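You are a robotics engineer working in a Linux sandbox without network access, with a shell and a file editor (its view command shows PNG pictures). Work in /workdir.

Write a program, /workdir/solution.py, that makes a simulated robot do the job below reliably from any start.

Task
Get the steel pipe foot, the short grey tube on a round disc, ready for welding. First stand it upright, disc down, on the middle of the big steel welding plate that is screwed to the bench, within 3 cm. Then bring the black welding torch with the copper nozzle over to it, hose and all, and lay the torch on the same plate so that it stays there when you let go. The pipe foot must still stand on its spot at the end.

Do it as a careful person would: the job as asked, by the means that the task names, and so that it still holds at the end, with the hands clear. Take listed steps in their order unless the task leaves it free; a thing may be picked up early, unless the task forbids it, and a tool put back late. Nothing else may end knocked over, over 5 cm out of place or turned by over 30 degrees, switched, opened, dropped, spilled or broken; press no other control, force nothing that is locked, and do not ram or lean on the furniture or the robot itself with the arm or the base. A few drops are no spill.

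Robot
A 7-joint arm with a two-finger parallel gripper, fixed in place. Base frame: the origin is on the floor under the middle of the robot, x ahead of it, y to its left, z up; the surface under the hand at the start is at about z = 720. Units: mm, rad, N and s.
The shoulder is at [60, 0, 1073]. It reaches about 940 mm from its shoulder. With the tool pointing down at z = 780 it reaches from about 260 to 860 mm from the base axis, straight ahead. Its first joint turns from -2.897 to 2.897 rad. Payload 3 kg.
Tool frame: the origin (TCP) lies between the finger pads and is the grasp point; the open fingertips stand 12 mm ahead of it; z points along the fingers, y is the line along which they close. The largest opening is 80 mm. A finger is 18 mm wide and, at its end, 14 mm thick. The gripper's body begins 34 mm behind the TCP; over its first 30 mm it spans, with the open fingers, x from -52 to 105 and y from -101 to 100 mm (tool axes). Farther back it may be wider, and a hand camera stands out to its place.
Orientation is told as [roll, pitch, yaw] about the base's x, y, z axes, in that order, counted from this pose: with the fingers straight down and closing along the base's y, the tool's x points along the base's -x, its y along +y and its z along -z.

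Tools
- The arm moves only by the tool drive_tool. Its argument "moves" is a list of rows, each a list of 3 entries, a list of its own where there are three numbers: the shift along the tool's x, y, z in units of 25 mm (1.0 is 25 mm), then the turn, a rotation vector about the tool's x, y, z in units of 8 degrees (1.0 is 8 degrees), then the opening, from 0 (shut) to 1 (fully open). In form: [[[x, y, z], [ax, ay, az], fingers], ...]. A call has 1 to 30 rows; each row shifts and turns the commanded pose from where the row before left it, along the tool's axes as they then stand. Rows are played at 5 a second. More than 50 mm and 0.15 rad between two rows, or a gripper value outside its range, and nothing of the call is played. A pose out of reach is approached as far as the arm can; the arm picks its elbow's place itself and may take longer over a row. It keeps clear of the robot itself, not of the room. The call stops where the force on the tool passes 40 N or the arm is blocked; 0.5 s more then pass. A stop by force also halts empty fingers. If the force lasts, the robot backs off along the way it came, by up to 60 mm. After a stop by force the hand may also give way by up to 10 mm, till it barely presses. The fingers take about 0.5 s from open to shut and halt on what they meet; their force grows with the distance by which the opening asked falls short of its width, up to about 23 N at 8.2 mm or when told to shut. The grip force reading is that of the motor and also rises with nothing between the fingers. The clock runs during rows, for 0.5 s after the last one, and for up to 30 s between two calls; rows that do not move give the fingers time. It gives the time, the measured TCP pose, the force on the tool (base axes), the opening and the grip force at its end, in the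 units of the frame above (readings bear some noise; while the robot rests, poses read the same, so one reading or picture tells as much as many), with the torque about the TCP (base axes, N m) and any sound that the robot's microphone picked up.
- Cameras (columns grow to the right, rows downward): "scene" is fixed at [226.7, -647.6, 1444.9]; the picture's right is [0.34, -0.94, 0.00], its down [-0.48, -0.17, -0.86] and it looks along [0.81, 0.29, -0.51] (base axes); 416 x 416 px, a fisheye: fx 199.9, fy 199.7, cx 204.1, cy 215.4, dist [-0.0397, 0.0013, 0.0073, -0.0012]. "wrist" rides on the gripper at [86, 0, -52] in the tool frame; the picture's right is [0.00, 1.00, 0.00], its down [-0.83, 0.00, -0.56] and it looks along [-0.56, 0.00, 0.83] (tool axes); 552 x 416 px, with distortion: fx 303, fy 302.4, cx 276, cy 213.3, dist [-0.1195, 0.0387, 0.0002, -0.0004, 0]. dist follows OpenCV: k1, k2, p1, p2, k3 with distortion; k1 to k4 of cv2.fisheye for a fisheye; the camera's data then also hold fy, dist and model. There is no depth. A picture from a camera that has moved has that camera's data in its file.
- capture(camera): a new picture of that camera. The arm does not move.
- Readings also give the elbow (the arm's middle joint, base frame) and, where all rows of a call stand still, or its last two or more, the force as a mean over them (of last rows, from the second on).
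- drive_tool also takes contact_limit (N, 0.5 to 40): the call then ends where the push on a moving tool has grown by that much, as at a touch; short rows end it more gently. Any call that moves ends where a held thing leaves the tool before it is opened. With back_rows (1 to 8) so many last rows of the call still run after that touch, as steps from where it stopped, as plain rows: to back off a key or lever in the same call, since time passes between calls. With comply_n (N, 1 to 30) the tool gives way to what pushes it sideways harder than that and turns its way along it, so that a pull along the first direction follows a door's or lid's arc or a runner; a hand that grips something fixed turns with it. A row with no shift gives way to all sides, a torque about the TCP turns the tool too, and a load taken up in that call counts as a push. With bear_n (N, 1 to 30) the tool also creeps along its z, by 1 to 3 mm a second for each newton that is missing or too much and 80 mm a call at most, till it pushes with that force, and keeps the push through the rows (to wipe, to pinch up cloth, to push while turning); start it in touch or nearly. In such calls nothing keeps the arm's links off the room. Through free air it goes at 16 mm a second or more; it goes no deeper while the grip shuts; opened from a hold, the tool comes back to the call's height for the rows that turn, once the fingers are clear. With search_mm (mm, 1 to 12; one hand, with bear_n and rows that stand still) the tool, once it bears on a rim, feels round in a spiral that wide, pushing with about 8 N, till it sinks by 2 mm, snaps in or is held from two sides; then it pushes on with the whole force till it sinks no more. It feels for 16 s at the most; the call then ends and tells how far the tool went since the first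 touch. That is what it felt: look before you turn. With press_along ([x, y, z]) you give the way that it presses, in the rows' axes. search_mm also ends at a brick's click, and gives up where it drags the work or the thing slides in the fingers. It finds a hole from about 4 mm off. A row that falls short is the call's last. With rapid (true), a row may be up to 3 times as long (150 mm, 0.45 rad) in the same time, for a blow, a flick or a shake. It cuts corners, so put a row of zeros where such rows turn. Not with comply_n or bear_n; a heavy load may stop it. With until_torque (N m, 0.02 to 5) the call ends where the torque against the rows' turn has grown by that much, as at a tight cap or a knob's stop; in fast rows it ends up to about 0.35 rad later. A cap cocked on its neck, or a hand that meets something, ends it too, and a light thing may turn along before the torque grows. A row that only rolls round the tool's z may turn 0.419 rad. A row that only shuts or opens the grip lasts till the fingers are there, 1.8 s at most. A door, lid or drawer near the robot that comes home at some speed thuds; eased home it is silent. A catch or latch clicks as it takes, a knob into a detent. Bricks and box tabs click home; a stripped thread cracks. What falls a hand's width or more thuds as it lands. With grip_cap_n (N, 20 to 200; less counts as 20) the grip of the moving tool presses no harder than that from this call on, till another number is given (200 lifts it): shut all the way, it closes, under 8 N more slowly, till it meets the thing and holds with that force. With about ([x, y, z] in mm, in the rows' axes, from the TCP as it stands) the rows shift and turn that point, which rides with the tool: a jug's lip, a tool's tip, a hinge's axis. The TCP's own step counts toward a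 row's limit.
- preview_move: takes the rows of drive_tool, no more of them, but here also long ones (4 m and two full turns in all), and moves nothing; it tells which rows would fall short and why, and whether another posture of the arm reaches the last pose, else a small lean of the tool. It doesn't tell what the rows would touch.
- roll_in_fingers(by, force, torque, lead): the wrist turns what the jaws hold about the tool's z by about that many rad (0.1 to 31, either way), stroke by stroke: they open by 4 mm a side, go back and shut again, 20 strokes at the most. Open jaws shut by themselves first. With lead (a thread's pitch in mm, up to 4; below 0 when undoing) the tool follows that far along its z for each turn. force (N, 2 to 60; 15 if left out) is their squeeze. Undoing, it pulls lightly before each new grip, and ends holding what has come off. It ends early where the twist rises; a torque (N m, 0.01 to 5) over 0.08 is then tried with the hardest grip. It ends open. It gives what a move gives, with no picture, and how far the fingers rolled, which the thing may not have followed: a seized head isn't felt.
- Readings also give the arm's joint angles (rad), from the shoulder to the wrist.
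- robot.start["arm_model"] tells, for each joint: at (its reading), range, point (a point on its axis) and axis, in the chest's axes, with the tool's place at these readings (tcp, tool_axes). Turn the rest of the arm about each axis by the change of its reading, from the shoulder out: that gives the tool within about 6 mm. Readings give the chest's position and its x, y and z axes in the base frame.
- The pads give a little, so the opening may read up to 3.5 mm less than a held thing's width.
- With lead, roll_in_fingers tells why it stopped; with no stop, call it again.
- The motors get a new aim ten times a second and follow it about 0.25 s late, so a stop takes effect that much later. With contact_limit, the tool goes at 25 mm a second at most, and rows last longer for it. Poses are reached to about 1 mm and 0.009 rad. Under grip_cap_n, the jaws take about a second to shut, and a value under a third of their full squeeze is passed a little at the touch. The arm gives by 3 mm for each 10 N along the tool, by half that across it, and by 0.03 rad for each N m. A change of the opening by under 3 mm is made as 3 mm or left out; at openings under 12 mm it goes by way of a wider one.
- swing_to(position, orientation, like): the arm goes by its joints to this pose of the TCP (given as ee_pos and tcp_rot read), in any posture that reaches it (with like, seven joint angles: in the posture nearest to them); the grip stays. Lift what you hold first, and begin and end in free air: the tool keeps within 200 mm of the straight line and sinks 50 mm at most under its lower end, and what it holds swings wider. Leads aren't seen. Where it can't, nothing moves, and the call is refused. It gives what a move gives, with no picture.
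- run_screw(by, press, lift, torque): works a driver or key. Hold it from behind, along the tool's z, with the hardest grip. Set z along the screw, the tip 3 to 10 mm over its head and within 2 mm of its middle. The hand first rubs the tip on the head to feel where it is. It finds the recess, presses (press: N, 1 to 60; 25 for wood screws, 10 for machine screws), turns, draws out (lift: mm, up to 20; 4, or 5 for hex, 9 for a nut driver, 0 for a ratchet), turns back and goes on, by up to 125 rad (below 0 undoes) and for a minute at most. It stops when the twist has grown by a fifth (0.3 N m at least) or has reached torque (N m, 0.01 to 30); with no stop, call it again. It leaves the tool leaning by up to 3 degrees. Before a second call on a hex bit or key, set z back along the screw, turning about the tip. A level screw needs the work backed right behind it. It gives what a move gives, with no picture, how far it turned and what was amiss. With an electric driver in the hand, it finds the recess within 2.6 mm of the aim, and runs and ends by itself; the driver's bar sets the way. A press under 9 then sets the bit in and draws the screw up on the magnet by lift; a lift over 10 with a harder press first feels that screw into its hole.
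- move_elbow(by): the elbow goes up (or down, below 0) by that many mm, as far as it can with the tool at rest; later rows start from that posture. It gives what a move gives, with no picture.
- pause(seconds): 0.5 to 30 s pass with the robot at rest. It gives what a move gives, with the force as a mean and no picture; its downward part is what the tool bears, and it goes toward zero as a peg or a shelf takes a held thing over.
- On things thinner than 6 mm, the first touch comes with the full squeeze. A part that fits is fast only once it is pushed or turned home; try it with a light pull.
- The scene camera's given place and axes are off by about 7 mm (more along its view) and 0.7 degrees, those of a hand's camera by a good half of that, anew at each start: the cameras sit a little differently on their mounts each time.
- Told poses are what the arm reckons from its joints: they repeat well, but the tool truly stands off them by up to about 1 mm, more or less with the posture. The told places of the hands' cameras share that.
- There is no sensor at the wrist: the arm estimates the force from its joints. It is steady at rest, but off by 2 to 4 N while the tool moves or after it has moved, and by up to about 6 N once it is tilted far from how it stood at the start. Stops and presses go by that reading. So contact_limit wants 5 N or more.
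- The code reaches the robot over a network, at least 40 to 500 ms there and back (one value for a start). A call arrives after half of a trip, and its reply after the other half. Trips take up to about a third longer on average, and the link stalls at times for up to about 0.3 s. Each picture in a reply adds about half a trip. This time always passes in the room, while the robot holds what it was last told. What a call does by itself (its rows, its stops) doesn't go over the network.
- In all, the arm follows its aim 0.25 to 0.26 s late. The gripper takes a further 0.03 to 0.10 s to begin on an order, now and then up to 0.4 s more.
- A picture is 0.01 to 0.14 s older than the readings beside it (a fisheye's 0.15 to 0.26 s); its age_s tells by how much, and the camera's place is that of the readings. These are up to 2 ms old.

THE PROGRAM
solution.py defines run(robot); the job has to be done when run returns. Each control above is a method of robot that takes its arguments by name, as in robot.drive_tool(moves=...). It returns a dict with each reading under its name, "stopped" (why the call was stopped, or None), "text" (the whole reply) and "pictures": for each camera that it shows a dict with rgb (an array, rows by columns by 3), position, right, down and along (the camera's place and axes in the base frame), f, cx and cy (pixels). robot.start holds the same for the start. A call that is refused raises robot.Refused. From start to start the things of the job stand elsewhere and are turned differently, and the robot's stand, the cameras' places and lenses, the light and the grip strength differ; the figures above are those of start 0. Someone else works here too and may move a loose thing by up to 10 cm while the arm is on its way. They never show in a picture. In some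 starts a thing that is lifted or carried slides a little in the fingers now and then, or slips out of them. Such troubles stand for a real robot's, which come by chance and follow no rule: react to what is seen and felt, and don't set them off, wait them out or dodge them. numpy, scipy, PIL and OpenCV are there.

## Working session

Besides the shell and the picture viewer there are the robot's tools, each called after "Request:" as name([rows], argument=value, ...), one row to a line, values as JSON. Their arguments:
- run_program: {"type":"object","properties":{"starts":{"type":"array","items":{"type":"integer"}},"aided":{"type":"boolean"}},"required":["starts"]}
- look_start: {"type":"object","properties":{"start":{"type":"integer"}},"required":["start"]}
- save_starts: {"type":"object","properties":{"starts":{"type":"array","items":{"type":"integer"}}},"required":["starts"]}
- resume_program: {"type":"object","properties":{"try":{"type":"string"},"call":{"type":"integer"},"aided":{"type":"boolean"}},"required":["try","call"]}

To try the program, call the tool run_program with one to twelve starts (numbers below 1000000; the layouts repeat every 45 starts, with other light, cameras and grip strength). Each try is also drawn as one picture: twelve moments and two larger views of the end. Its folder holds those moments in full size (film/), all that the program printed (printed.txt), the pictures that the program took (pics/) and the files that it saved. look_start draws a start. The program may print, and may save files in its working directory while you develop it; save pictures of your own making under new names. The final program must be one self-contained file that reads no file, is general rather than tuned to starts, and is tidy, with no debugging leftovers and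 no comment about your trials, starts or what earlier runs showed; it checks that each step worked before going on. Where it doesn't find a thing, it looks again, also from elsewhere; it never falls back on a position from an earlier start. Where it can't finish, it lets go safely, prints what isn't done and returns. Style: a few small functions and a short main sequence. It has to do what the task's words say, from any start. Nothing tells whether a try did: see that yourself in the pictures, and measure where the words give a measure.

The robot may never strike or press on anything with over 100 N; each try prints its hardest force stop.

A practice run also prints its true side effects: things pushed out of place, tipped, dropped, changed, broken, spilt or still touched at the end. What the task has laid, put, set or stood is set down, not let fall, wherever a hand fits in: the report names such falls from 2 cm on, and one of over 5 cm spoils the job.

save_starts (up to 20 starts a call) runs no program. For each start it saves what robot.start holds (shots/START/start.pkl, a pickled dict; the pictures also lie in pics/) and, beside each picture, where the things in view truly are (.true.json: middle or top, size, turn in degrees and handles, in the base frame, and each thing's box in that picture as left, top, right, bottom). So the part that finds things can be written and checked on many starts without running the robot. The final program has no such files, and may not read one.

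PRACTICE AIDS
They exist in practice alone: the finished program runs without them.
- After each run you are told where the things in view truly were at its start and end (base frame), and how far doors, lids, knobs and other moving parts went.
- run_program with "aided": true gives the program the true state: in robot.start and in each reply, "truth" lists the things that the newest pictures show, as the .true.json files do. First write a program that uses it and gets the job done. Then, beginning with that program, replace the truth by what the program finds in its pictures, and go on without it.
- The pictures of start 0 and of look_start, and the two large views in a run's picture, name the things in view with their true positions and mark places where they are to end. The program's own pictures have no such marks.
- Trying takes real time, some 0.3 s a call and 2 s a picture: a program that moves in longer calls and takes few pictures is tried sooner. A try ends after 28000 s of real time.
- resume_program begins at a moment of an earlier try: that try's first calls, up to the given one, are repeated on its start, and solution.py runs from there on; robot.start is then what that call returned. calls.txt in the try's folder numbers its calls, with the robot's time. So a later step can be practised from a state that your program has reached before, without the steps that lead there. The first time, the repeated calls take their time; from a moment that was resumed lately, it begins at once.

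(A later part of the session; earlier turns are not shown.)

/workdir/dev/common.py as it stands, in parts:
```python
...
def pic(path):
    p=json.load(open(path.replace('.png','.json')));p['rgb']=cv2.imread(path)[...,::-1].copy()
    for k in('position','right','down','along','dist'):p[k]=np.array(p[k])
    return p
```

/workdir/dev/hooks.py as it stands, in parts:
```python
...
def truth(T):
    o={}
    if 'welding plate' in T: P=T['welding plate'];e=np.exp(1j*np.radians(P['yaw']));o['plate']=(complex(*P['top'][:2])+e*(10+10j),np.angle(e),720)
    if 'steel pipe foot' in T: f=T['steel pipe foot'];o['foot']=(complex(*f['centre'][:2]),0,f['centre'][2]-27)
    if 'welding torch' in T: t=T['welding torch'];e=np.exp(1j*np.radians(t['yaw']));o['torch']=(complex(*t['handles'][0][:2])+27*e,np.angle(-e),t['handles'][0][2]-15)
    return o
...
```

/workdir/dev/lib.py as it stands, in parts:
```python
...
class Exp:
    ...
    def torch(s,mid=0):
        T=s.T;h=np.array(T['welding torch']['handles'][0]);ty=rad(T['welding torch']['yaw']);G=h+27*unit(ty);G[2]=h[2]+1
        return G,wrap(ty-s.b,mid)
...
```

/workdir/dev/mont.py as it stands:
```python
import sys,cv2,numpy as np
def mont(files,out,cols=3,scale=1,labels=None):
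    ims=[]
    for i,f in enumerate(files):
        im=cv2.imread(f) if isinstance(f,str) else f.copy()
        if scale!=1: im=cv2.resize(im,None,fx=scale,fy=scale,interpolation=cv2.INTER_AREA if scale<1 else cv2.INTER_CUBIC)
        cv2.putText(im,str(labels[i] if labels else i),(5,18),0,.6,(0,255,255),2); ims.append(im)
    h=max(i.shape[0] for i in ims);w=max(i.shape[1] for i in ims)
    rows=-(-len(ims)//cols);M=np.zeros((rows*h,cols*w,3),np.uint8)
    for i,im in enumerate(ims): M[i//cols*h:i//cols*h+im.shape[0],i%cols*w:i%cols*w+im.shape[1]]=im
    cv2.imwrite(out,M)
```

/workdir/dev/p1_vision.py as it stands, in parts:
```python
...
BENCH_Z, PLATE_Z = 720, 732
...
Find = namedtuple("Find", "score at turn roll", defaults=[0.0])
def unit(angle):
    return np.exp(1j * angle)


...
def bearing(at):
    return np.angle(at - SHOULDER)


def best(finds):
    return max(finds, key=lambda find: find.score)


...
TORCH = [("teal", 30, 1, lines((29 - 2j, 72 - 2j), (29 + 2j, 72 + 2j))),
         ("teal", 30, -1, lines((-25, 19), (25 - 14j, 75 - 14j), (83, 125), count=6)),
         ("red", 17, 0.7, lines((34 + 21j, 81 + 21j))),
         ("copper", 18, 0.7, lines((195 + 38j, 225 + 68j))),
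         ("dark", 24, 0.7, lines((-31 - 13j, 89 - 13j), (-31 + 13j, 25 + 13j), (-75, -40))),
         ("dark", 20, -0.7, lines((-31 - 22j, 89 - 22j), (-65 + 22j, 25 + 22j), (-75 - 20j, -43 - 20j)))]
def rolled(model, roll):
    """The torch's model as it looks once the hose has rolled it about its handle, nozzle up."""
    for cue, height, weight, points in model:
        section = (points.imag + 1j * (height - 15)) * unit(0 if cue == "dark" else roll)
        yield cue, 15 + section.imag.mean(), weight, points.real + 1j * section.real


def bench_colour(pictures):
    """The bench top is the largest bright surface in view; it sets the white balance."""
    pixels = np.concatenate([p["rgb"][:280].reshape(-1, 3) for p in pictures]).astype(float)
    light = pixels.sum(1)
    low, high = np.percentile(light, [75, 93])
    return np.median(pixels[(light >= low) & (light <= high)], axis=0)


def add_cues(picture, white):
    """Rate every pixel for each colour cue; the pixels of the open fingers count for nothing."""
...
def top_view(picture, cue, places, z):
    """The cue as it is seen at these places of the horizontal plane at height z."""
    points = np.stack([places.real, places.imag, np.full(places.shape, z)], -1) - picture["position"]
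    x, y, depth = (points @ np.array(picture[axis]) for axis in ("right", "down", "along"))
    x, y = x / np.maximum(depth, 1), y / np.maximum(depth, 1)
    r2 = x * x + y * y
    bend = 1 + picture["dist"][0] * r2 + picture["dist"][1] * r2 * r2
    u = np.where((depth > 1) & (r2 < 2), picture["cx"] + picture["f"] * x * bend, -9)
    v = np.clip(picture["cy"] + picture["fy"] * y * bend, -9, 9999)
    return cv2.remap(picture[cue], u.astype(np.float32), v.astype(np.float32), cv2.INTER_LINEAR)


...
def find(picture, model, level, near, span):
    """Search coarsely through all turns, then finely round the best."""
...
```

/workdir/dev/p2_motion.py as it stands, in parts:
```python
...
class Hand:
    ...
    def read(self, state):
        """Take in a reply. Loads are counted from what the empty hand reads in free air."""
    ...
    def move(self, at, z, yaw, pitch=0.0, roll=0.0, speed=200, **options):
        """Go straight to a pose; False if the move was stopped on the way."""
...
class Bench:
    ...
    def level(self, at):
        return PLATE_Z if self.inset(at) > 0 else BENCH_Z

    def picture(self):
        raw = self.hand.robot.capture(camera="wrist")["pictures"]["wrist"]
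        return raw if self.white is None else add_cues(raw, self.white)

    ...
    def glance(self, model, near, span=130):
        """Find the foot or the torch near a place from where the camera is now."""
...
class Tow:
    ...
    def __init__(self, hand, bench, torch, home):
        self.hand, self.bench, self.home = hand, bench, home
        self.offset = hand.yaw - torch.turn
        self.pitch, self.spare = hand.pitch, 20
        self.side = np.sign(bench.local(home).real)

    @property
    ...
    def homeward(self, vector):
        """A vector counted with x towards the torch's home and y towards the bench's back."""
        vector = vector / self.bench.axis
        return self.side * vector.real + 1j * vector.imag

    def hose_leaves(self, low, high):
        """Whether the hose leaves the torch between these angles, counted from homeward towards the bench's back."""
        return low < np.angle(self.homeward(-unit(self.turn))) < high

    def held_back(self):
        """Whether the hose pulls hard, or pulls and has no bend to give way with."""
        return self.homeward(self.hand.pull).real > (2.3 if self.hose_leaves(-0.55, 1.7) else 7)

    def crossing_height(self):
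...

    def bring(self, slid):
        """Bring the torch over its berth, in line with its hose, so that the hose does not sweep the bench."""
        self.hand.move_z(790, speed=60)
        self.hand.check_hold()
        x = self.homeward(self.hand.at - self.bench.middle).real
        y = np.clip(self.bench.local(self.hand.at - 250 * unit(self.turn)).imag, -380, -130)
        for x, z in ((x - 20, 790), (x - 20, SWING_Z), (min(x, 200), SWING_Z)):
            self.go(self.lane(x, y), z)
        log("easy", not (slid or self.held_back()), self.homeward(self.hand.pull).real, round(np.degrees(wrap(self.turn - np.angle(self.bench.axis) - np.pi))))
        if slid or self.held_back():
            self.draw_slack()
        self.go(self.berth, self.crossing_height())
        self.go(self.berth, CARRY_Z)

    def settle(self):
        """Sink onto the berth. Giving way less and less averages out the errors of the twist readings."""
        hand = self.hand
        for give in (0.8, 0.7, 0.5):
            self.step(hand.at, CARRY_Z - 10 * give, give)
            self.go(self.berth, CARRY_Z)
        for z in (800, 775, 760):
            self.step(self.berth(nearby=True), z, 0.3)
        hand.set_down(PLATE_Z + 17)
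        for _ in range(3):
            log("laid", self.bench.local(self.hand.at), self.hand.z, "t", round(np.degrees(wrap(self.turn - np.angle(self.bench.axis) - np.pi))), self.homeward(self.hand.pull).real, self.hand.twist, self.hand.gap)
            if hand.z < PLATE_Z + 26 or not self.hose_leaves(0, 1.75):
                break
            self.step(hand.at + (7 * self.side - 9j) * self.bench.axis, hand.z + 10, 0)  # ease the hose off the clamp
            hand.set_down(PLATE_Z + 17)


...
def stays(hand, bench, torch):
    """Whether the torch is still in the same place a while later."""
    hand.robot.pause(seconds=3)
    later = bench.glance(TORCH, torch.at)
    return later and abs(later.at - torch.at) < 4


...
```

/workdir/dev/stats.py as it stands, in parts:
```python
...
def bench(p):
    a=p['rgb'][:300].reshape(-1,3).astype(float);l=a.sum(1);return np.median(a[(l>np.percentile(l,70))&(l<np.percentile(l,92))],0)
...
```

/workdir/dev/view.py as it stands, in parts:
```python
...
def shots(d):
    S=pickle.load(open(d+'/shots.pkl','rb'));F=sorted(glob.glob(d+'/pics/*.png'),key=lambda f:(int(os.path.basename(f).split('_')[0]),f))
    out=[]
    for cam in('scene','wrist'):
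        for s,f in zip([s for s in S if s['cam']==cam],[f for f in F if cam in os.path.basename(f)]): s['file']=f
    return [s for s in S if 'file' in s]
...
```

```bash
cd /workdir/dev; cp p2_motion.py p2_048.py; cat final; grep -n "log(" p2_motion.py; sed -n '/^def stays/,/^# ----.*the job/p' p2_motion.py; cat variant.py | head -20; cat ends.py; cat se.py
```

```text
#!/bin/bash
cd /workdir/dev; cat p1_vision.py p2_motion.py | grep -v '^ *log(' | sed 's/except self.robot.Refused as e:/except self.robot.Refused:/;s/except Missed as trouble:/except Missed as trouble:/' > ../solution.py; python3 -c "import ast;ast.parse(open('/workdir/solution.py').read())"; grep -c 'log(' ../solution.py; wc -l ../solution.py
69:            log("laid", "refused", str(e)[:150])
106:            log("laid", "shed", self.burden, side)
183:            log("plate", plate)
190:                log("clamp", clamp, self.local(clamp.at))
200:        log("glance", "torch" if model is TORCH else "foot", seen)
209:            log("glance", "torch" if model is TORCH else "foot", rise, again)
319:    log("cover", cover)
364:        log("step", self.bench.local(hand.at), round(hand.z), "t", round(np.degrees(wrap(self.turn - np.angle(self.bench.axis) - np.pi))), "drag", self.homeward(hand.pull).real, "twist", hand.twist, "gap", hand.gap, quiet=True)
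417:        log("easy", not (slid or self.held_back()), self.homeward(self.hand.pull).real, round(np.degrees(wrap(self.turn - np.angle(self.bench.axis) - np.pi))))
433:            log("laid", self.bench.local(self.hand.at), self.hand.z, "t", round(np.degrees(wrap(self.turn - np.angle(self.bench.axis) - np.pi))), self.homeward(self.hand.pull).real, self.hand.twist, self.hand.gap)
451:    log("laid", "pulled", bench.local(hand.at), hand.gap)
471:        log("margin", margin)
489:            log("slipped", type(trouble).__name__, bench.local(hand.at), hand.z)
def stays(hand, bench, torch):
    """Whether the torch is still in the same place a while later."""
    hand.robot.pause(seconds=3)
    later = bench.glance(TORCH, torch.at)
    return later and abs(later.at - torch.at) < 4


def lay_torch(hand, bench):
    """Lay the torch on the plate, and again if it fell or its hose drew it away; each time less margin will do."""
    home = laid = None
    layings = pulls = 0
    blocked = dropped = False
    for _ in range(ATTEMPTS):
        torch = bench.torch = bench.locate(TORCH, bench.torch)
        if not torch:
            return False
        margin = torch_margin(bench, torch.at, torch.turn, torch.roll)
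        log("margin", margin)
        if not dropped and margin > np.clip(12 - 10 * layings, -15, 2):
            if stays(hand, bench, torch):
                return True
            continue
        home = home or torch.at
        try:
            if blocked or cramped(bench, torch):
                blocked, pulls = False, pulls + 1
                pull_out(hand, bench, torch, by_nozzle=pulls % 2)
            else:
                pick(hand, bench, TORCH, torch, torch_grip(bench, torch))
                tow, dropped = Tow(hand, bench, torch, home), True
                tow.bring(slid=laid is not None and abs(torch.at - laid) > 15)
                tow.settle()
                layings, laid, dropped = layings + 1, hand.at, False
        except Missed as trouble:
            blocked = isinstance(trouble, Blocked) and bench.near_machines(torch.at)
            log("slipped", type(trouble).__name__, bench.local(hand.at), hand.z)
        hand.let_go()
    return False


# ---------------------------------------------------------------- the job
def apply(G,start): pass
from view import *
ims=[];L=[]
for s in sys.argv[1:]:
    S=[x for x in shots(rundir(s)) if x['cam']=='wrist']
    ims+=[S[-3]['file']];L+=[s]
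mont(ims,'t.png',4,.62,L)
from view import *
ims=[];L=[]
for s in sys.argv[1:]:
    S=[x for x in shots(rundir(s)) if x['cam']=='wrist'];P=dict([x for x in S if 'welding plate' in x['truth']][-1]['truth']['welding plate']);a=np.radians(P['yaw'])
    P['top']=np.array(P['top'])+10*np.array([np.cos(a)-np.sin(a),np.sin(a)+np.cos(a),0])
    for x in (S[3],S[-1]): ims.append(ortho(pic(x['file']),P,724,(100,1200),(-500,150),2.6));L.append(s)
mont(ims,'t.png',2 if len(ims)<5 else 4,1 if len(ims)<5 else .8,L)
```

```bash
cd /workdir/dev; python3 - <<'E'
s=open('p2_motion.py').read()
s=s.replace('''def lay_torch(hand, bench):
    """Lay the torch on the plate, and again if it fell or its hose drew it away; each time less margin will do."""
''','''def lies_flat(hand, bench, torch):
    """Whether the torch shows in the same place from a step aside; one that its hose holds up seems to shift."""
    across = 1j * unit(torch.turn)
    across *= -np.copysign(1, (across / unit(bearing(torch.at))).real)
    hand.move(hand.at + 130 * across, hand.z, hand.yaw, hand.pitch)
    aside = bench.glance(TORCH, torch.at)
    log("flat", aside and (aside.at - torch.at) / across, aside and aside.roll, torch.roll)
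    return aside and abs(aside.at - torch.at) < 8


def lay_torch(hand, bench):
    """Lay the torch on the plate, and again if it fell or its hose drew it away; each time less margin will do."""
''')
s=s.replace('''        if not dropped and margin > np.clip(12 - 10 * layings, -15, 2):
            if stays(hand, bench, torch):
                return True
            continue
''','''        placed = not dropped and margin > np.clip(12 - 10 * layings, -15, 2)
        if placed and not stays(hand, bench, torch):
            continue
        if placed and lies_flat(hand, bench, torch):
            return True
''')
s=s.replace("tow.bring(slid=laid is not None and abs(torch.at - laid) > 15)","tow.bring(snagged=placed or laid is not None and abs(torch.at - laid) > 15)")
s=s.replace("def bring(self, slid):","def bring(self, snagged):").replace("not (slid or","not (snagged or").replace("if slid or self","if snagged or self")
open('p2_motion.py','w').write(s)
E
./build; grep -n "slid\|snagged" p2_motion.py
```

```text
409:    def bring(self, snagged):
417:        log("easy", not (snagged or self.held_back()), self.homeward(self.hand.pull).real, round(np.degrees(wrap(self.turn - np.angle(self.bench.axis) - np.pi))))
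418:        if snagged or self.held_back():
495:                tow.bring(snagged=placed or laid is not None and abs(torch.at - laid) > 15)
```

Request:
run_program(starts=[311,29,42], aided=true)

```text
start 311: the program ran to its end; ended at 204 s after 130 calls; force stops 0; side effects: none; picture: runs/050_start311/film.png
truly, at the start (base frame, mm): steel pipe foot middle [414.0, 361.0, 747.0], turned -136.0 degrees; welding plate top [537.0, 665.0, 732.0], turned -45.0 degrees; welding torch middle [715.0, 261.0, 735.0], turned -2.0 degrees
truly, at the end (base frame, mm): steel pipe foot middle [547.0, 666.0, 759.0], turned -127.0 degrees; welding plate top [537.0, 665.0, 732.0], turned -45.0 degrees; welding torch middle [568.0, 521.0, 747.0], turned -18.0 degrees
truly, parts that move: torch trigger slides from 0 (shut) to 5 (open) mm: -0 at the start, -0 to -0 on the way, -0 at the end; drive wheel turns from 0 (shut) to 360 (open) degrees: 0 at the start, 0 to 0 on the way, 0 at the end; welder power switch turns from 0 (shut) to 90 (open) degrees: 90 at the start, 90 to 90 on the way, 90 at the end; bench grinder start button slides from 0 (shut) to 5 (open) mm: -0 at the start, -0 to -0 on the way, -0 at the end; bench grinder stop button slides from 0 (shut) to 5 (open) mm: -0 at the start, -0 to -0 on the way, -0 at the end; current dial turns from -60 (shut) to 60 (open) degrees: 0 at the start, 0 to 0 on the way, 0 at the end
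Done: the pipe foot stands on the plate's middle and the torch lies beside it.

start 29: the program ran to its end; ended at 145 s after 88 calls; force stops 0; side effects: none; picture: runs/050_start29/film.png
truly, at the start (base frame, mm): steel pipe foot middle [394.0, 196.0, 747.0], turned -177.0 degrees; welding plate top [502.0, 629.0, 732.0], turned -45.0 degrees; welding torch middle [775.0, 45.0, 757.0], turned 82.0 degrees; torch hose middle [728.0, 86.0, 742.0]
truly, at the end (base frame, mm): steel pipe foot middle [511.0, 625.0, 759.0], turned -151.0 degrees; welding plate top [502.0, 629.0, 732.0], turned -45.0 degrees; welding torch middle [580.0, 504.0, 774.0], turned 180.0 degrees
truly, parts that move: torch trigger slides from 0 (shut) to 5 (open) mm: -0 at the start, -0 to -0 on the way, -0 at the end; drive wheel turns from 0 (shut) to 360 (open) degrees: 0 at the start, 0 to 0 on the way, 0 at the end; bench grinder stop button slides from 0 (shut) to 5 (open) mm: -0 at the start, -0 to -0 on the way, -0 at the end; bench grinder start button slides from 0 (shut) to 5 (open) mm: -0 at the start, -0 to -0 on the way, -0 at the end
Done: the pipe foot stands on the plate's middle and the torch lies beside it.

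start 42: the program ran to its end; ended at 1150 s after 726 calls; force stops 2, the hardest at 40 N; side effects: none; picture: runs/050_start42/film.png
truly, at the start (base frame, mm): steel pipe foot middle [455.0, 262.0, 747.0], turned -39.0 degrees; welding plate top [650.0, 340.0, 732.0], turned -90.0 degrees; welding torch middle [546.0, -304.0, 735.0], turned -25.0 degrees; pliers middle [652.0, 577.0, 728.0], turned 5.0 degrees
truly, at the end (base frame, mm): steel pipe foot middle [656.0, 339.0, 759.0], turned -56.0 degrees; welding torch middle [619.0, 275.0, 781.0], turned 153.0 degrees
truly, parts that move: drive wheel turns from 0 (shut) to 360 (open) degrees: 0 at the start, 0 to 0 on the way, 0 at the end; torch trigger slides from 0 (shut) to 5 (open) mm: -0 at the start, -0 to -0 on the way, -0 at the end; welder power switch turns from 0 (shut) to 90 (open) degrees: 90 at the start, 90 to 90 on the way, 90 at the end; bench grinder stop button slides from 0 (shut) to 5 (open) mm: -0 at the start, -0 to -0 on the way, -0 at the end; bench grinder start button slides from 0 (shut) to 5 (open) mm: -0 at the start, -0 to -0 on the way, -0 at the end; spool lid turns from 0 (shut) to 100 (open) degrees: -0 at the start, -0 to -0 on the way, -0 at the end; trigger mode switch turns from 0 (shut) to 90 (open) degrees: 0 at the start, 0 to 0 on the way, 0 at the end; upper bench drawer slides from 0 (shut) to 360 (open) mm: 0 at the start, 0 to 0 on the way, 0 at the end
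Not done: the pipe foot was stood on the plate, but the torch does not lie there.
```

```bash
cd /workdir/dev; for s in 311 29 42; do echo == $s; grep "RESULT" /workdir/runs/050_start$s/log.txt | grep -v "plate\|clamp\|cover\|glance foot" | cut -c1-150 | head -70; done
```

```text
== 311
RESULT glance torch s2.64 err(-3,1)-1
RESULT margin -269 [grip (438,-97) z721 t43 tilt1 centre (402,-170) foot (-4,-2) tilt0]
RESULT glance torch 0 s2.09 err(-4,2)0
RESULT easy False 9.6 24
RESULT laid (160,-42) 761 t 30 1.5 -0.08 33.9 [grip (161,-38) z732 t30 tilt0 centre (110,-101) foot (-4,-2) tilt0]
RESULT laid (167,-50) 761 t 30 0.46 -0.07 33.9 [grip (168,-47) z732 t30 tilt0 centre (117,-110) foot (-4,-2) tilt0]
RESULT laid (174,-59) 761 t 30 1.5 0.18 33.9 [grip (175,-56) z732 t30 tilt0 centre (124,-120) foot (-4,-2) tilt0]
RESULT glance torch s2.67 err(3,-1)0
RESULT margin -7.4 [grip (185,-64) z732 t32 tilt0 centre (137,-129) foot (-4,-2) tilt0]
RESULT glance torch 0 s1.78 err(1,0)-1
RESULT easy True 1.9 25
RESULT laid (153,-39) 751 t 26 3.4 0.07 34.0 [grip (159,-34) z733 t26 tilt0 centre (103,-93) foot (-4,-2) tilt0]
RESULT glance torch s2.75 err(3,-1)-1
RESULT margin 12.0 [grip (167,-30) z732 t27 tilt0 centre (114,-90) foot (-4,-2) tilt0]
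RESULT glance torch s2.67 err(3,-1)-1
RESULT glance torch s2.61 err(4,-1)0
RESULT flat (1,-1) 0.00 0.00
RESULT END [grip (167,-30) z732 t27 tilt0 centre (114,-90) foot (-4,-2) tilt0]
RESULT rag (6,7) 199x199 a5
== 29
RESULT glance torch s2.95 err(-4,3)-0
RESULT margin -444 [grip (530,-185) z727 t127 tilt32 centre (596,-230) foot (-1,-6) tilt0]
RESULT glance torch 0 s2.26 err(-5,-1)-1
RESULT easy True 3.0 167
RESULT laid (84,-117) 745 t -133 -0.64 -0.03 39.5 [grip (94,-111) z738 t-134 tilt28 centre (127,-38) foot (-1,-6) tilt0]
RESULT glance torch s2.02 err(-4,3)-2
RESULT margin 22.0 [grip (96,-113) z739 t-135 tilt40 centre (134,-43) foot (-1,-6) tilt0]
RESULT glance torch s2.07 err(-4,3)-2
RESULT glance torch s1.76 err(-4,11)-3
RESULT flat (-7,-0) 0.52 0.52
RESULT END [grip (96,-113) z739 t-135 tilt40 centre (134,-43) foot (-1,-6) tilt0]
RESULT rag (-41,26) 202x203 a-13
== 42
RESULT glance torch s2.64 err(3,-6)2
RESULT margin -480 [grip (639,-33) z720 t65 tilt0 centre (634,-114) foot (-9,-4) tilt0]
RESULT glance torch 0 s2.07 err(1,-2)1
RESULT easy True 6.4 151
RESULT laid (85,-83) 767 t -133 1.8 -0.16 33.8 [grip (84,-82) z736 t-133 tilt3 centre (114,-6) foot (-9,-4) tilt0]
RESULT glance torch s2.07 err(-2,-5)2
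RESULT margin 5.1 [grip (93,-84) z738 t-139 tilt67 centre (143,-25) foot (-9,-4) tilt0]
RESULT glance torch s2.03 err(-2,-6)2
RESULT glance torch s1.88 err(-2,-16)2
RESULT flat (11,-0) 0.52 0.96
RESULT glance torch 0 s1.71 err(-6,-3)1
RESULT easy False 2.4 -98
RESULT laid (38,-121) 750 t -110 0.55 -0.30 29.9 [grip (37,-118) z741 t-110 tilt90 centre (64,-44) foot (-9,-4) tilt0]
RESULT glance torch s2.02 err(-2,-6)2
RESULT margin 35.1 [grip (35,-116) z738 t-112 tilt69 centre (54,-42) foot (-9,-4) tilt0]
RESULT glance torch s2.14 err(-1,-5)0
RESULT glance torch s2.00 err(-3,-16)1
RESULT flat (10,-1) 0.52 0.96
RESULT glance torch 0 s1.84 err(-6,-2)1
RESULT slipped Missed (37,-179) 790 [grip (83,-147) z739 t-127 tilt66 centre (119,-79) foot (-9,-4) tilt0]
RESULT glance torch s2.05 err(-2,-4)1
RESULT glance torch s2.14 err(-2,-4)-0
RESULT margin 0.42 [grip (83,-147) z739 t-127 tilt66 centre (119,-79) foot (-9,-4) tilt0]
RESULT glance torch 0 s1.98 err(-9,-4)-0
RESULT slipped Missed (86,-152) 788 [grip (91,-141) z739 t-129 tilt65 centre (129,-73) foot (-9,-4) tilt0]
RESULT glance torch s2.13 err(-2,-6)2
RESULT margin 5.9 [grip (91,-140) z739 t-129 tilt64 centre (129,-73) foot (-9,-4) tilt0]
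RESULT glance torch 0 s2.02 err(-3,-4)1
RESULT slipped Missed (77,-347) 850 [grip (117,-293) z727 t-125 tilt61 centre (148,-222) foot (-9,-4) tilt0]
RESULT glance torch s0.63 err(-29,-6)3
RESULT glance torch s2.40 err(-6,-7)-2
RESULT margin -148 [grip (228,-197) z727 t-161 tilt60 centre (296,-158) foot (-9,-4) tilt0]
RESULT glance torch 0 s2.04 err(-2,-3)1
RESULT easy False 0.70 -137
RESULT laid (21,-124) 753 t -113 -0.70 -0.22 29.9 [grip (22,-116) z743 t-114 tilt89 centre (53,-43) foot (-9,-4) tilt0]
RESULT glance torch s2.15 err(-2,-7)2
RESULT margin 36.6 [grip (21,-114) z738 t-114 tilt68 centre (43,-40) foot (-9,-4) tilt0]
RESULT glance torch s2.11 err(-2,-6)2
RESULT glance torch s1.93 err(0,-23)7
RESULT flat (17,1) 0.52 0.96
RESULT glance torch 0 s1.81 err(-6,-2)1
RESULT slipped Missed (23,-178) 790 [grip (37,-156) z738 t-117 tilt68 centre (62,-84) foot (-9,-4) tilt0]
RESULT glance torch s2.10 err(-2,-6)2
RESULT margin -6.1 [grip (37,-156) z738 t-117 tilt68 centre (62,-84) foot (-9,-4) tilt0]
RESULT glance torch 0 s1.80 err(-4,-4)-1
RESULT easy False 2.8 -81
RESULT laid (29,-119) 754 t -113 0.20 -0.10 29.9 [grip (29,-115) z745 t-113 tilt90 centre (62,-41) foot (-9,-4) tilt0]
RESULT glance torch s2.12 err(-1,-6)1
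RESULT margin 37.2 [grip (30,-113) z738 t-116 tilt68 centre (54,-40) foot (-9,-4) tilt0]
RESULT glance torch s2.15 err(-1,-6)1
RESULT glance torch s1.96 err(-1,-15)0
RESULT flat (9,-0) 0.52 0.96
RESULT glance torch 0 s1.83 err(-5,-2)-1
RESULT easy False 1.00 -79
RESULT laid (41,-124) 746 t -111 1.5 -0.16 29.9 [grip (41,-121) z737 t-112 tilt89 centre (69,-49) foot (-9,-4) tilt0]
RESULT glance torch s2.06 err(-2,-6)1
RESULT margin 32.8 [grip (40,-118) z738 t-112 tilt70 centre (59,-44) foot (-9,-4) tilt0]
RESULT glance torch s2.09 err(-2,-6)1
RESULT glance torch s1.97 err(-2,-14)-1
RESULT flat (9,-0) 0.52 0.96
RESULT glance torch 0 s1.80 err(-7,0)-1
RESULT easy False 1.8 -87
RESULT laid (38,-124) 746 t -114 1.1 -0.26 29.9 [grip (37,-122) z737 t-114 tilt90 centre (69,-51) foot (-9,-4) tilt0]
RESULT glance torch s2.08 err(-2,-4)1
RESULT margin 33.2 [grip (36,-117) z738 t-116 tilt69 centre (59,-44) foot (-9,-4) tilt0]
RESULT glance torch s2.05 err(-2,-4)1
RESULT glance torch s1.98 err(-2,-15)0
RESULT flat (11,-1) 0.52 0.96
RESULT glance torch 0 s1.84 err(-6,-1)1
RESULT slipped Missed (19,-349) 848 [grip (113,-301) z727 t-125 tilt63 centre (145,-231) foot (-9,-4) tilt0]
```

```bash
cd /workdir/runs; for d in 04[4-7]_start*; do s=${d#*start}; echo "$((s%45)) $(grep 'RESULT END' $d/log.txt | sed 's/RESULT END .grip//;s/foot.*//') n$(grep -c 'RESULT easy' $d/log.txt)"; done | sort -n | tr '\n' ';' | sed 's/centre/c/g;s/  */ /g'
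```

```text
0 (70,-132) z732 t-104 tilt0 c (60,-50) n1;0 (83,-132) z732 t-101 tilt0 c (68,-51) n1;1 (166,-24) z732 t42 tilt1 c (129,-97) n1;2 (141,-86) z732 t-60 tilt0 c (78,-35) n1;3 (63,-28) z733 t110 tilt5 c (117,-90) n1;4 (148,-95) z732 t-62 tilt0 c (87,-42) n1;5 (161,-111) z732 t-14 tilt0 c (81,-122) n1;6 (171,-22) z732 t42 tilt0 c (134,-95) n1;7 (162,-106) z732 t-11 tilt0 c (82,-120) n1;8 (163,-13) z733 t47 tilt2 c (132,-88) n3;9 (94,-33) z732 t101 tilt0 c (138,-102) n1;10 (76,-125) z739 t-149 tilt36 c (129,-65) n1;11 (128,-124) z734 t-84 tilt9 c (90,-51) n1;12 (161,-23) z732 t39 tilt0 c (120,-93) n1;13 (454,-130) z720 t-169 tilt0 c (524,-87) n0;13 (76,-121) z732 t-102 tilt0 c (62,-41) n1;13 (80,-123) z732 t-101 tilt0 c (64,-43) n1;14 (150,-16) z733 t40 tilt3 c (110,-88) n1;15 (55,-123) z734 t-108 tilt8 c (50,-41) n1;16 (168,-39) z732 t31 tilt0 c (118,-104) n1;17 (124,-51) z740 t78 tilt12 c (136,-131) n3;18 (164,-116) z732 t-19 tilt0 c (82,-119) n1;19 (169,-56) z732 t8 tilt0 c (98,-97) n1;20 (90,-123) z734 t-97 tilt9 c (71,-44) n1;21 (151,-36) z732 t24 tilt0 c (93,-95) n1;22 (158,-58) z734 t7 tilt9 c (86,-96) n1;23 (153,-52) z732 t-40 tilt0 c (75,-26) n1;24 (131,-119) z734 t-81 tilt9 c (90,-48) n1;25 (148,-106) z732 t-8 tilt0 c (68,-125) n2;26 (163,-116) z732 t-18 tilt0 c (81,-120) n1;27 (58,-121) z732 t-159 tilt0 c (118,-67) n1;28 (109,-28) z737 t83 tilt21 c (127,-108) n1;29 (35,-117) z740 t-121 tilt42 c (57,-40) n1;30 (160,-35) z732 t-41 tilt0 c (83,-8) n1;31 (169,-70) z732 t-5 tilt0 c (90,-93) n1;32 (154,-86) z732 t-57 tilt0 c (88,-38) n2;33 (160,-108) z732 t-20 tilt0 c (78,-110) n1;34 (157,-9) z736 t54 tilt11 c (136,-88) n1;35 (151,-83) z732 t-54 tilt0 c (82,-40) n1;36 (90,-115) z735 t-135 tilt3 c (122,-40) n1;37 (155,-39) z732 t-43 tilt0 c (78,-9) n1;38 (33,-95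) z737 t155 tilt21 c (113,-102) n1;39 (161,-28) z732 t-37 tilt0 c (83,-6) n2;40 (94,-123) z733 t-90 tilt3 c (64,-46) n1;41 (171,-41) z732 t28 tilt0 c (118,-103) n2;42 (100,-105) z738 t-128 tilt70 c (139,-39) n1;43 (153,-102) z732 t-13 tilt0 c (72,-113) n1;44 (88,-124) z734 t-97 tilt9 c (68,-45) n1;
```

```bash
cd /workdir/dev; cat view.py | head -60; ls /workdir/runs/050_start42/pics | head -30 | tr '\n' ' '; cat spy.py | head -50
```

```text
import sys,glob,pickle
from common import *
def rundir(s,back=1): return sorted(glob.glob(f'/workdir/runs/*_start{s}'),key=lambda d:int(os.path.basename(d).split('_')[0]))[-back]
def shots(d):
    S=pickle.load(open(d+'/shots.pkl','rb'));F=sorted(glob.glob(d+'/pics/*.png'),key=lambda f:(int(os.path.basename(f).split('_')[0]),f))
    out=[]
    for cam in('scene','wrist'):
        for s,f in zip([s for s in S if s['cam']==cam],[f for f in F if cam in os.path.basename(f)]): s['file']=f
    return [s for s in S if 'file' in s]
def scenes(d,size=270):
    S=shots(d);P=[s['truth']['welding plate'] for s in S if 'welding plate' in s['truth']][0];a=np.radians(P['yaw']);ims=[]
    pts=np.array([[P['top'][0]+x*np.cos(a)-y*np.sin(a),P['top'][1]+x*np.sin(a)+y*np.cos(a),z] for x in(-150,400,1050) for y in(-480,60) for z in(700,950)])
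    for s in S[2:]:
        if s['cam']!='scene': continue
        p=pic(s['file']);u=project(p,pts);u=np.clip(u[u[:,0]>-90],0,415);lo,hi=u.min(0),u.max(0);c=(lo+hi)/2;h=max(hi-lo)/2
        M=np.array([[size/2/h,0,size/2-c[0]*size/2/h],[0,size/2/h,size/2-c[1]*size/2/h]])
        ims.append(cv2.warpAffine(np.clip(p['rgb'][...,::-1]*1.3,0,255).astype(np.uint8),M,(size,size),flags=cv2.INTER_CUBIC))
    return ims
if __name__=='__main__':
    mode=sys.argv[1];ims=[];L=[]
    if mode=='s':
        for s in sys.argv[2:]:
            I=scenes(rundir(s),330);I=I[:10]+[I[0]*0]*(-len(I[:10])%5);ims+=I;L+=[f'{s}.{i}' for i in range(len(I))]
        mont(ims,'/workdir/dev/t.png',5,1,L)
    else:
        tags=mode.split(',')
        for s in sys.argv[2:]:
            for x in shots(rundir(s)):
                if x['tag'] in tags: ims.append(x['file']);L.append(f"{s} {x['tag']}")
        mont(ims,'/workdir/dev/t.png',4,.7,L)
000_scene.json 000_scene.png 000_wrist.json 000_wrist.png 002_wrist.json 002_wrist.png 004_wrist.json 004_wrist.png 007_wrist.json 007_wrist.png 009_wrist.json 009_wrist.png 013_wrist.json 013_wrist.png 017_wrist.json 017_wrist.png 021_wrist.json 021_wrist.png 024_wrist.json 024_wrist.png 028_wrist.json 028_wrist.png 040_wrist.json 040_wrist.png 045_wrist.json 045_wrist.png 049_wrist.json 049_wrist.png 104_wrist.json 104_wrist.png """Development-only wrapper: logs every call and truth into the run folder."""
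import json, os, numpy as np, pickle
class Spy:
    def __init__(s, robot):
        s._r=robot; s.start=robot.start; s.Refused=robot.Refused; s.T={}; s.n=0; s.log=open('log.txt','w'); s.tag=''; s.k=0
        s.shots=[]; s.last=None; s._note('start',{},robot.start)
    def say(s,*a): print(*a,file=s.log,flush=True)
    def _note(s,name,kw,r):
        for t in r.get('truth') or []: s.T[t['name']]=t
        for c,p in (r.get('pictures') or {}).items():
            s.shots.append(dict(tag=s.tag,cam=c,truth=dict(s.T),seen=[t['name'] for t in r.get('truth') or []],meta={k:v for k,v in p.items() if k!='rgb'},last=getattr(s,'last',None)))
            pickle.dump(s.shots,open('shots.pkl','wb'))
        if 'ee_pos' in r:
            s.last={k:r.get(k) for k in('ee_pos','tcp_rot','finger_gap')}
            t=s.T.get('welding torch',{});f=s.T.get('steel pipe foot',{})
            s.say(f"{r['clock']:.0f}s",s.tag,name,np.round(r['ee_pos']).astype(int).tolist(),np.round(np.degrees(r['tcp_rot'])).astype(int).tolist(),'F',r['ft_force'],'M',r['torque'],'g',r['finger_gap'],'q',','.join(f"{q:.1f}" for q in r['joint angles']),'SHORT'*('out of reach' in r['text']),'el',round(r['elbow'][2]),(r['stopped'] or '')[:70],r.get('heard',''),
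                  *(['| T',np.round(t['handles'][0]).astype(int).tolist(),t['yaw'],t['tilt'],'F',np.round(f.get('centre',0)).astype(int).tolist(),f.get('tilt')] if t else []))
    def __getattr__(s,name):
        f=getattr(s._r,name)
        def g(**kw):
            r=f(**kw); s._note(name,kw,r); return r
        return g
```

```bash
cd /workdir/dev; cat common.py | head -30; cat > stereo.py <<'E'
import sys,time
from view import *
import p1_vision as V, hooks
def match2(pictures, model, level, near, span, step, turns, roll):
    model = list(V.rolled(model, roll))
    half = int(span / step)
    rim = int(max(abs(points).max() for *_, points in model) / step) + 1
    axis = step * np.arange(-half - rim, half + rim + 1)
    places = near + axis[:, None] + 1j * axis
    views = [np.mean([V.top_view(p, cue, places, level + height) for p in pictures],axis=0) * (weight / len(points)) for cue, height, weight, points in model]
    finds = []
    for turn in turns:
        score = np.zeros((2 * half + 1,) * 2, np.float32)
        for view, (*_, points) in zip(views, model):
            for cell in np.round(points * V.unit(turn) / step) + rim + 1j * rim:
                score += view[int(cell.real):, int(cell.imag):][:len(score), :len(score)]
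        i, j = np.unravel_index(score.argmax(), score.shape)
        finds.append(V.Find(float(score[i, j]), places[i + rim, j + rim], turn, roll))
    return V.best(finds)
def pairs(d):
    S=[s for s in shots(d) if s['cam']=='wrist'];white=V.bench_colour([pic(s['file']) for s in S[1:4]])
    for a,b in zip(S,S[1:]):
        pa,pb=np.array(a['meta']['position']),np.array(b['meta']['position'])
        if abs(np.linalg.norm(pa-pb)-130)<4 and abs(pa[2]-pb[2])<4:
            yield a,b,[V.add_cues(pic(x['file']),white) for x in (a,b)]
if __name__=='__main__':
  for d in sys.argv[1:]:
    for a,b,P in pairs('/workdir/runs/'+d):
        at,turn,z=hooks.truth(a['truth'])['torch'];t=V.find(P[0],V.TORCH,732,at,60)
        out=[]
        for rise in (-12,0,12,24,36,48):
            f=V.best(match2(P,V.TORCH,732+rise,t.at,24,1.5,t.turn+np.radians([-3,0,3]),r) for r in np.radians([0,55,30,85,-20]));out.append(f"{rise}:{f.score:.2f}/{np.degrees(f.roll):.0f}")
        print(d,a['truth']['welding torch']['tilt'],z,*out)
E
python3 stereo.py 050_start311 050_start29 050_start42
```

```text
import pickle,json,os,numpy as np,cv2
from mont import mont
def load(s):
    d=pickle.load(open(f'/workdir/shots/{s}/start.pkl','rb'));T={}
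    for c in('scene','wrist'):
        for t in json.load(open(f'/workdir/shots/{s}/pics/000_{c}.true.json'))['things']: T[t['name']]=t
    return d,T
def project(p,P):
    R=np.array([p['right'],p['down'],p['along']]);q=(P-np.array(p['position']))@R.T
    z=np.maximum(q[...,2],1e-6);x=q[...,0]/z;y=q[...,1]/z;k=p['dist']
    if p['model']=='fisheye':
        r=np.hypot(q[...,0],q[...,1])+1e-9;t=np.arctan2(r,q[...,2]);td=t*(1+k[0]*t**2+k[1]*t**4+k[2]*t**6+k[3]*t**8)
        x=q[...,0]/r*td;y=q[...,1]/r*td;ok=t<1.15
    else:
        r2=x*x+y*y;g=1+k[0]*r2+k[1]*r2**2+k[4]*r2**3;ok=(q[...,2]>0)&(r2<2)
        x,y=x*g+2*k[2]*x*y+k[3]*(r2+2*x*x),y*g+k[2]*(r2+2*y*y)+2*k[3]*x*y
    uv=np.stack([p['f']*x+p['cx'],p['fy']*y+p['cy']],-1);uv[~ok]=-99
    return uv
def ortho(p,plate,z,xr=(-400,1100),yr=(-500,300),res=2):
    a=np.radians(plate['yaw']);X,Y=np.meshgrid(np.arange(xr[0],xr[1],res),np.arange(yr[1],yr[0],-res))
    P=np.stack([plate['top'][0]+X*np.cos(a)-Y*np.sin(a),plate['top'][1]+X*np.sin(a)+Y*np.cos(a),0*X+z],-1)
    uv=project(p,P).astype(np.float32)
    return cv2.remap(np.ascontiguousarray(p['rgb'][...,::-1]),uv[...,0],uv[...,1],cv2.INTER_LINEAR)
def pic(path):
    p=json.load(open(path.replace('.png','.json')));p['rgb']=cv2.imread(path)[...,::-1].copy()
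    for k in('position','right','down','along','dist'):p[k]=np.array(p[k])
    return p
050_start311 0 732.0 -12:2.54/0 0:2.59/0 12:2.26/-20 24:1.82/-20 36:1.40/-20 48:1.12/-20
050_start29 40 739.0 -12:1.09/30 0:1.52/30 12:1.92/30 24:1.85/30 36:1.27/55 48:1.01/0
050_start42 67 738.0 -12:1.93/55 0:1.75/55 12:1.29/55 24:1.05/-20 36:1.03/-20 48:0.85/55
050_start42 69 738.0 -12:2.01/55 0:1.79/55 12:1.37/85 24:1.09/-20 36:1.03/-20 48:0.91/55
050_start42 68 738.0 -12:1.92/55 0:1.85/55 12:1.42/85 24:1.08/0 36:1.03/-20 48:0.89/55
050_start42 68 738.0 -12:1.99/55 0:1.88/55 12:1.46/85 24:1.07/0 36:1.08/-20 48:0.89/55
050_start42 70 738.0 -12:1.99/55 0:1.88/55 12:1.43/85 24:1.15/0 36:1.07/-20 48:0.87/55
050_start42 69 738.0 -12:1.94/55 0:1.82/55 12:1.38/85 24:1.11/-20 36:1.09/-20 48:0.88/-20
050_start42 69 738.0 -12:1.91/55 0:1.81/55 12:1.47/85 24:1.09/0 36:1.03/-20 48:0.86/55
050_start42 70 738.0 -12:1.99/55 0:1.87/55 12:1.44/85 24:1.09/0 36:1.01/-20 48:0.90/55
```

```bash
cd /workdir/dev; grep -n "glance torch 0" /workdir/runs/050_start311/log.txt | head -1; grep -A4 "glance torch 0" /workdir/runs/050_start311/log.txt | cut -c1-210; ./steps 311 1 80; cd ../runs; for d in 04[5-7]_start*; do s=${d#*start}; echo -n "$((s%45)):$(grep -A2 'glance torch [0-9]' $d/log.txt | grep drive_tool | sed -n 2p | sed 's/.*drive_tool \[[^,]*, [^,]*, \([0-9]*\)\].*/\1/')>$(grep 'RESULT laid (' $d/log.txt | head -1| awk '{print $4 "/" $13}') "; done
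```

```text
31:RESULT glance torch 0 s2.09 err(-4,2)0
RESULT glance torch 0 s2.09 err(-4,2)0
64s  drive_tool [794, 272, 744] [12, -7, -3] F [0.3, 2.7, 3.2] M [-0.55, 0.07, 0.0] g 80.0 q 0.3,1.1,0.1,1.2,0.2,0.6,0.2  el 1133   | T [765, 288, 736] -2.0 1 F [547, 666, 759] 0
66s  drive_tool [794, 273, 745] [11, -8, -3] F [-0.5, 3.0, 6.7] M [-0.38, -0.02, 0.16] g 35.4 q 0.3,1.1,0.1,1.2,0.2,0.6,0.2  el 1133   | T [765, 274, 737] 1.0 7 F [547, 666, 759] 0
67s  drive_tool [794, 272, 787] [12, -7, -3] F [0.7, 1.9, -7.1] M [-0.15, -0.18, -0.06] g 34.0 q 0.3,1.0,0.1,1.2,0.2,0.7,0.2  el 1163   | T [765, 274, 778] -1.0 11 F [547, 666, 759] 0
68s  drive_tool [742, 243, 790] [0, -7, -4] F [1.9, 1.9, -7.1] M [-0.13, 0.11, 0.02] g 34.0 q 0.4,0.9,-0.1,1.5,0.0,0.6,0.4  el 1215   | T [713, 245, 781] -4.0 1 F [547, 666, 759] 0
--
RESULT glance torch 0 s1.78 err(1,0)-1
148s  drive_tool [636, 490, 748] [0, 4, 167] F [0.9, 1.7, 0.8] M [-0.22, 0.11, -0.09] g 80.0 q 0.7,1.1,0.0,1.2,-0.1,0.8,-2.1  el 1147   | T [611, 495, 747] -13.0 0 F [547, 666, 759] 0
149s  drive_tool [636, 490, 748] [0, 5, 167] F [2.7, 1.5, 1.4] M [-0.29, 0.16, -0.07] g 34.0 q 0.7,1.1,0.0,1.2,-0.1,0.8,-2.1  el 1146   | T [612, 495, 747] -13.0 0 F [547, 666, 759] 0
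151s  drive_tool [635, 490, 790] [0, 4, 167] F [1.7, 0.4, -6.2] M [-0.15, -0.01, -0.07] g 34.0 q 0.7,1.0,0.0,1.3,-0.1,0.8,-2.1  el 1175   | T [611, 495, 789] -13.0 0 F [547, 666, 759] 0
152s  drive_tool [584, 459, 790] [0, 4, 166] F [4.3, 0.0, -5.4] M [-0.12, 0.15, -0.09] g 34.0 q 0.7,0.8,0.0,1.6,-0.1,0.7,-2.1  el 1230   | T [560, 465, 789] -14.0 0 F [547, 666, 759] 0
(432,-167) 790 t 41 1.1 0.06;(428,-173) 789 t 43 1.3 -0.05;(428,-175) 849 t 41 0.25 0.14;(428,-175) 909 t 47 2.1 -0.01;(428,-184) 969 t 46 3.9 -0.04;(427,-188) 999 t 45 2.4 -0.07;(369,-186) 1000 t 41 4.8 -0.10;(309,-182) 1000 t 36 8.5 -0.01;(252,-171) 999 t 36 8.2 -0.28;(200,-158) 1002 t 24 9.6 0.04;easy False 9.6 24;(200,-217) 1001 t 25 9.6 0.17;(200,-277) 1001 t 32 10.3 0.15;(200,-336) 1000 t 39 12.1 0.05;(200,-396) 1001 t 42 10.5 0.10;(200,-400) 1000 t 46 9.7 -0.11;(176,-400) 1000 t 41 13.9 -0.00;(148,-359) 967 t 41 7.2 0.08;(123,-316) 934 t 44 12.1 -0.20;(96,-274) 901 t 35 10.6 -0.11;(71,-232) 868 t 29 10.5 -0.00;(45,-188) 837 t 29 11.6 -0.28;(39,-181) 830 t 17 12.2 0.32;(79,-137) 831 t 31 6.2 -0.07;(114,-91) 830 t 28 3.6 0.06;(152,-45) 830 t 30 1.8 -0.01;(159,-37) 827 t 30 1.9 -0.00;(159,-38) 830 t 29 2.6 -0.01;(158,-39) 822 t 29 0.95 -0.08;(159,-39) 829 t 25 1.2 0.05;(160,-39) 823 t 27 1.4 0.08;(159,-43) 831 t 30 3.9 -0.14;(159,-43) 825 t 26 3.5 0.08;(160,-41) 830 t 29 3.3 -0.20;(158,-39) 801 t 26 1.8 0.04;(158,-42) 775 t 27 1.2 0.17;(159,-41) 762 t 29 2.1 0.04;laid (160,-42) 761 t 30 1.5 -0.08 33.9 ;(167,-52) 770 t 30 1.6 -0.17;laid (167,-50) 761 t 30 0.46 -0.07 33.9 ;(174,-61) 770 t 30 1.8 0.07;laid (174,-59) 761 t 30 1.5 0.18 33.9 ;(181,-69) 770 t 30 2.8 -0.00;(167,-127) 790 t 30 4.2 -0.06;(162,-141) 790 t 27 5.2 0.18;(162,-138) 850 t 35 3.4 0.06;(162,-146) 909 t 38 5.4 -0.26;(162,-158) 967 t 26 5.7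 -0.02;(162,-130) 1000 t 25 4.2 -0.02;(179,-129) 1002 t 25 1.9 0.09;easy True 1.9 25;(172,-103) 950 t 29 2.8 0.04;(164,-74) 898 t 30 3.0 -0.12;(157,-44) 846 t 25 2.1 -0.24;(152,-42) 830 t 14 2.9 0.22;(157,-52) 830 t 23 3.3 -0.35;(156,-51) 821 t 9 3.0 0.36;(157,-55) 830 t 24 2.9 -0.05;(156,-54) 824 t 23 3.5 0.15;(154,-43) 830 t 29 3.5 -0.19;(153,-42) 825 t 24 2.4 0.03;(154,-42) 830 t 25 3.3 -0.03;(153,-39) 800 t 25 2.8 0.09;(153,-39) 775 t 26 4.6 -0.02;(153,-39) 760 t 26 2.1 0.05;laid (153,-39) 751 t 26 3.4 0.07 34.0 ;
2:736>748/t-60 4:736>749/t-61 8:738>751/t45 13:737>750/t-102 15:738>750/t-105 16:738>750/t31 17:738>764/t68 18:738>750/t-19 19:738>751/t7 20:736>748/t-96 21:747>752/t24 22:736>750/t7 23:736>749/t-40 24:736>749/t-79 25:736>753/t-5 26:736>748/t-18 27:737>750/t-159 28:737>754/t87 29:737>745/t-120 30:738>750/t-38 31:736>748/t3 32:736>750/t-44 33:737>750/t-20 34:738>753/t53 0:736>748/t-104 13:736>750/t-101 35:738>750/t-49 36:737>750/t-135 37:736>748/t-39 38:746>763/t158 39:737>752/t-30 40:737>749/t-91 41:745>761/t32 42:748>764/t-137 43:738>750/t-13 44:737>749/t-96 
```

```bash
cd /workdir/runs; for d in 04[0-7]_start*; do s=${d#*start}; grep -H 'RESULT easy' $d/log.txt 2>/dev/null | awk -v l=$((s%45)) -v d=$d '{ if ($5>-5 && $5<110) print l, $3, $4, $5}'; done | sort -n | tr '\n' ';' | sed 's/False/F/g;s/True/TRUE/g'
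```

```text
1 F 6.3 54;5 F 4.0 15;6 F 6.2 52;7 F 5.7 15;8 F 0.64 52;8 F 4.2 90;8 F 4.5 72;8 F 5.2 79;8 TRUE 0.42 51;8 TRUE 4.2 81;12 F 14.0 18;14 F 3.6 52;16 F 2.8 26;16 F 3.9 52;16 F 6.3 56;17 F 0.00 85;17 F 0.99 72;17 F 1.7 87;17 F 2.0 97;17 F 2.3 70;17 F 2.8 106;17 TRUE -0.46 77;17 TRUE -0.64 79;17 TRUE -1.1 78;17 TRUE 0.18 74;17 TRUE 0.49 75;17 TRUE 0.57 85;17 TRUE 0.92 85;17 TRUE 0.95 107;17 TRUE 1.1 82;17 TRUE 1.3 81;17 TRUE 1.7 103;17 TRUE 1.7 70;17 TRUE 2.1 106;17 TRUE 3.5 104;18 F 3.9 14;19 F 3.9 35;21 F 2.5 17;21 TRUE 1.4 37;22 F 3.9 22;25 F 1.6 -4;25 F 3.3 31;26 F 2.7 0;27 TRUE 1.5 103;31 F 6.7 24;33 F 3.6 0;34 F 3.0 83;34 TRUE 1.4 85;39 F 3.4 -4;41 F 10.0 30;41 F 13.0 39;41 F 9.8 28;41 TRUE 1.2 30;41 TRUE 2.2 25;43 F 5.7 21;
```

```bash
cd /workdir/dev; python3 - <<'E'
s=open('p2_motion.py').read()
a=s.index("def lies_flat");b=s.index("def lay_torch")
s=s[:a]+'''def lies_flat(hand, bench, torch):
    """Look from a step aside: a torch that its hose holds up seems to shift away, a rolled one a little too."""
    across = 1j * unit(torch.turn)
    across *= -np.copysign(1, (across / unit(bearing(torch.at))).real)
    hand.move(hand.at + 130 * across, hand.z, hand.yaw, hand.pitch)
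    aside = find(bench.picture(), TORCH, PLATE_Z, torch.at, 40)
    log("flat", (torch.at - aside.at) / across, aside.roll, torch.roll, aside.score)
    return ((torch.at - aside.at) / across).real < 6 + 12 * max(abs(torch.roll), abs(aside.roll))


'''+s[b:]
s=s.replace('''        self.pitch, self.spare = hand.pitch, 20
''','''        self.pitch, self.spare = hand.pitch, 20
        self.grip_height = min(hand.z - bench.level(torch.at), 28)
''')
s=s.replace("if hand.z < PLATE_Z + 26 or not","if hand.z < PLATE_Z + self.grip_height + 9 or not")
s=s.replace('''        """Whether the hose pulls hard, or pulls and has no bend to give way with."""
        return self.homeward(self.hand.pull).real > (2.3 if self.hose_leaves(-0.55, 1.7) else 7)
''','''        """Whether the hose pulls hard, or pulls and has no bend to give way with, or hangs over the machines."""
        pull = self.homeward(self.hand.pull).real
        return pull > 7 or (pull > 2.3 and self.hose_leaves(-0.55, 1.7)) or self.hose_leaves(0.3, 1.1)
''')
open('p2_motion.py','w').write(s)
E
./build; diff p2_048.py p2_motion.py
```

```text
335a336
>         self.grip_height = min(hand.z - bench.level(torch.at), 28)
352,353c353,355
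<         """Whether the hose pulls hard, or pulls and has no bend to give way with."""
<         return self.homeward(self.hand.pull).real > (2.3 if self.hose_leaves(-0.55, 1.7) else 7)
---
>         """Whether the hose pulls hard, or pulls and has no bend to give way with, or hangs over the machines."""
>         pull = self.homeward(self.hand.pull).real
>         return pull > 7 or (pull > 2.3 and self.hose_leaves(-0.55, 1.7)) or self.hose_leaves(0.3, 1.1)
409c411
<     def bring(self, slid):
---
>     def bring(self, snagged):
417,418c419,420
<         log("easy", not (slid or self.held_back()), self.homeward(self.hand.pull).real, round(np.degrees(wrap(self.turn - np.angle(self.bench.axis) - np.pi))))
<         if slid or self.held_back():
---
>         log("easy", not (snagged or self.held_back()), self.homeward(self.hand.pull).real, round(np.degrees(wrap(self.turn - np.angle(self.bench.axis) - np.pi))))
>         if snagged or self.held_back():
434c436
<             if hand.z < PLATE_Z + 26 or not self.hose_leaves(0, 1.75):
---
>             if hand.z < PLATE_Z + self.grip_height + 9 or not self.hose_leaves(0, 1.75):
460a463,472
> def lies_flat(hand, bench, torch):
>     """Look from a step aside: a torch that its hose holds up seems to shift away, a rolled one a little too."""
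>     across = 1j * unit(torch.turn)
>     across *= -np.copysign(1, (across / unit(bearing(torch.at))).real)
>     hand.move(hand.at + 130 * across, hand.z, hand.yaw, hand.pitch)
>     aside = find(bench.picture(), TORCH, PLATE_Z, torch.at, 40)
>     log("flat", (torch.at - aside.at) / across, aside.roll, torch.roll, aside.score)
>     return ((torch.at - aside.at) / across).real < 6 + 12 * max(abs(torch.roll), abs(aside.roll))
> 
> 
472,474c484,485
<         if not dropped and margin > np.clip(12 - 10 * layings, -15, 2):
<             if stays(hand, bench, torch):
<                 return True
---
>         placed = not dropped and margin > np.clip(12 - 10 * layings, -15, 2)
>         if placed and not stays(hand, bench, torch):
475a487,488
>         if placed and lies_flat(hand, bench, torch):
>             return True
484c497
<                 tow.bring(slid=laid is not None and abs(torch.at - laid) > 15)
---
>                 tow.bring(snagged=placed or laid is not None and abs(torch.at - laid) > 15)
```

Request:
resume_program(try="048_start311", call=147, aided=true)

```text
start 311: the program ran to its end; ended at 438 s after 122 calls; force stops 0; side effects: none; picture: runs/051_start311/film.png
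truly, at the start (base frame, mm): steel pipe foot middle [414.0, 361.0, 747.0], turned -136.0 degrees; welding plate top [537.0, 665.0, 732.0], turned -45.0 degrees; welding torch middle [715.0, 261.0, 735.0], turned -2.0 degrees
truly, at the end (base frame, mm): steel pipe foot middle [547.0, 665.0, 759.0], turned -121.0 degrees; welding plate top [537.0, 665.0, 732.0], turned -45.0 degrees; welding torch middle [565.0, 483.0, 766.0], turned -14.0 degrees
truly, parts that move: torch trigger slides from 0 (shut) to 5 (open) mm: -0 at the start, -0 to -0 on the way, -0 at the end; drive wheel turns from 0 (shut) to 360 (open) degrees: 0 at the start, 0 to 0 on the way, 0 at the end
Not done: the pipe foot was stood on the plate, but the torch does not lie there.
```

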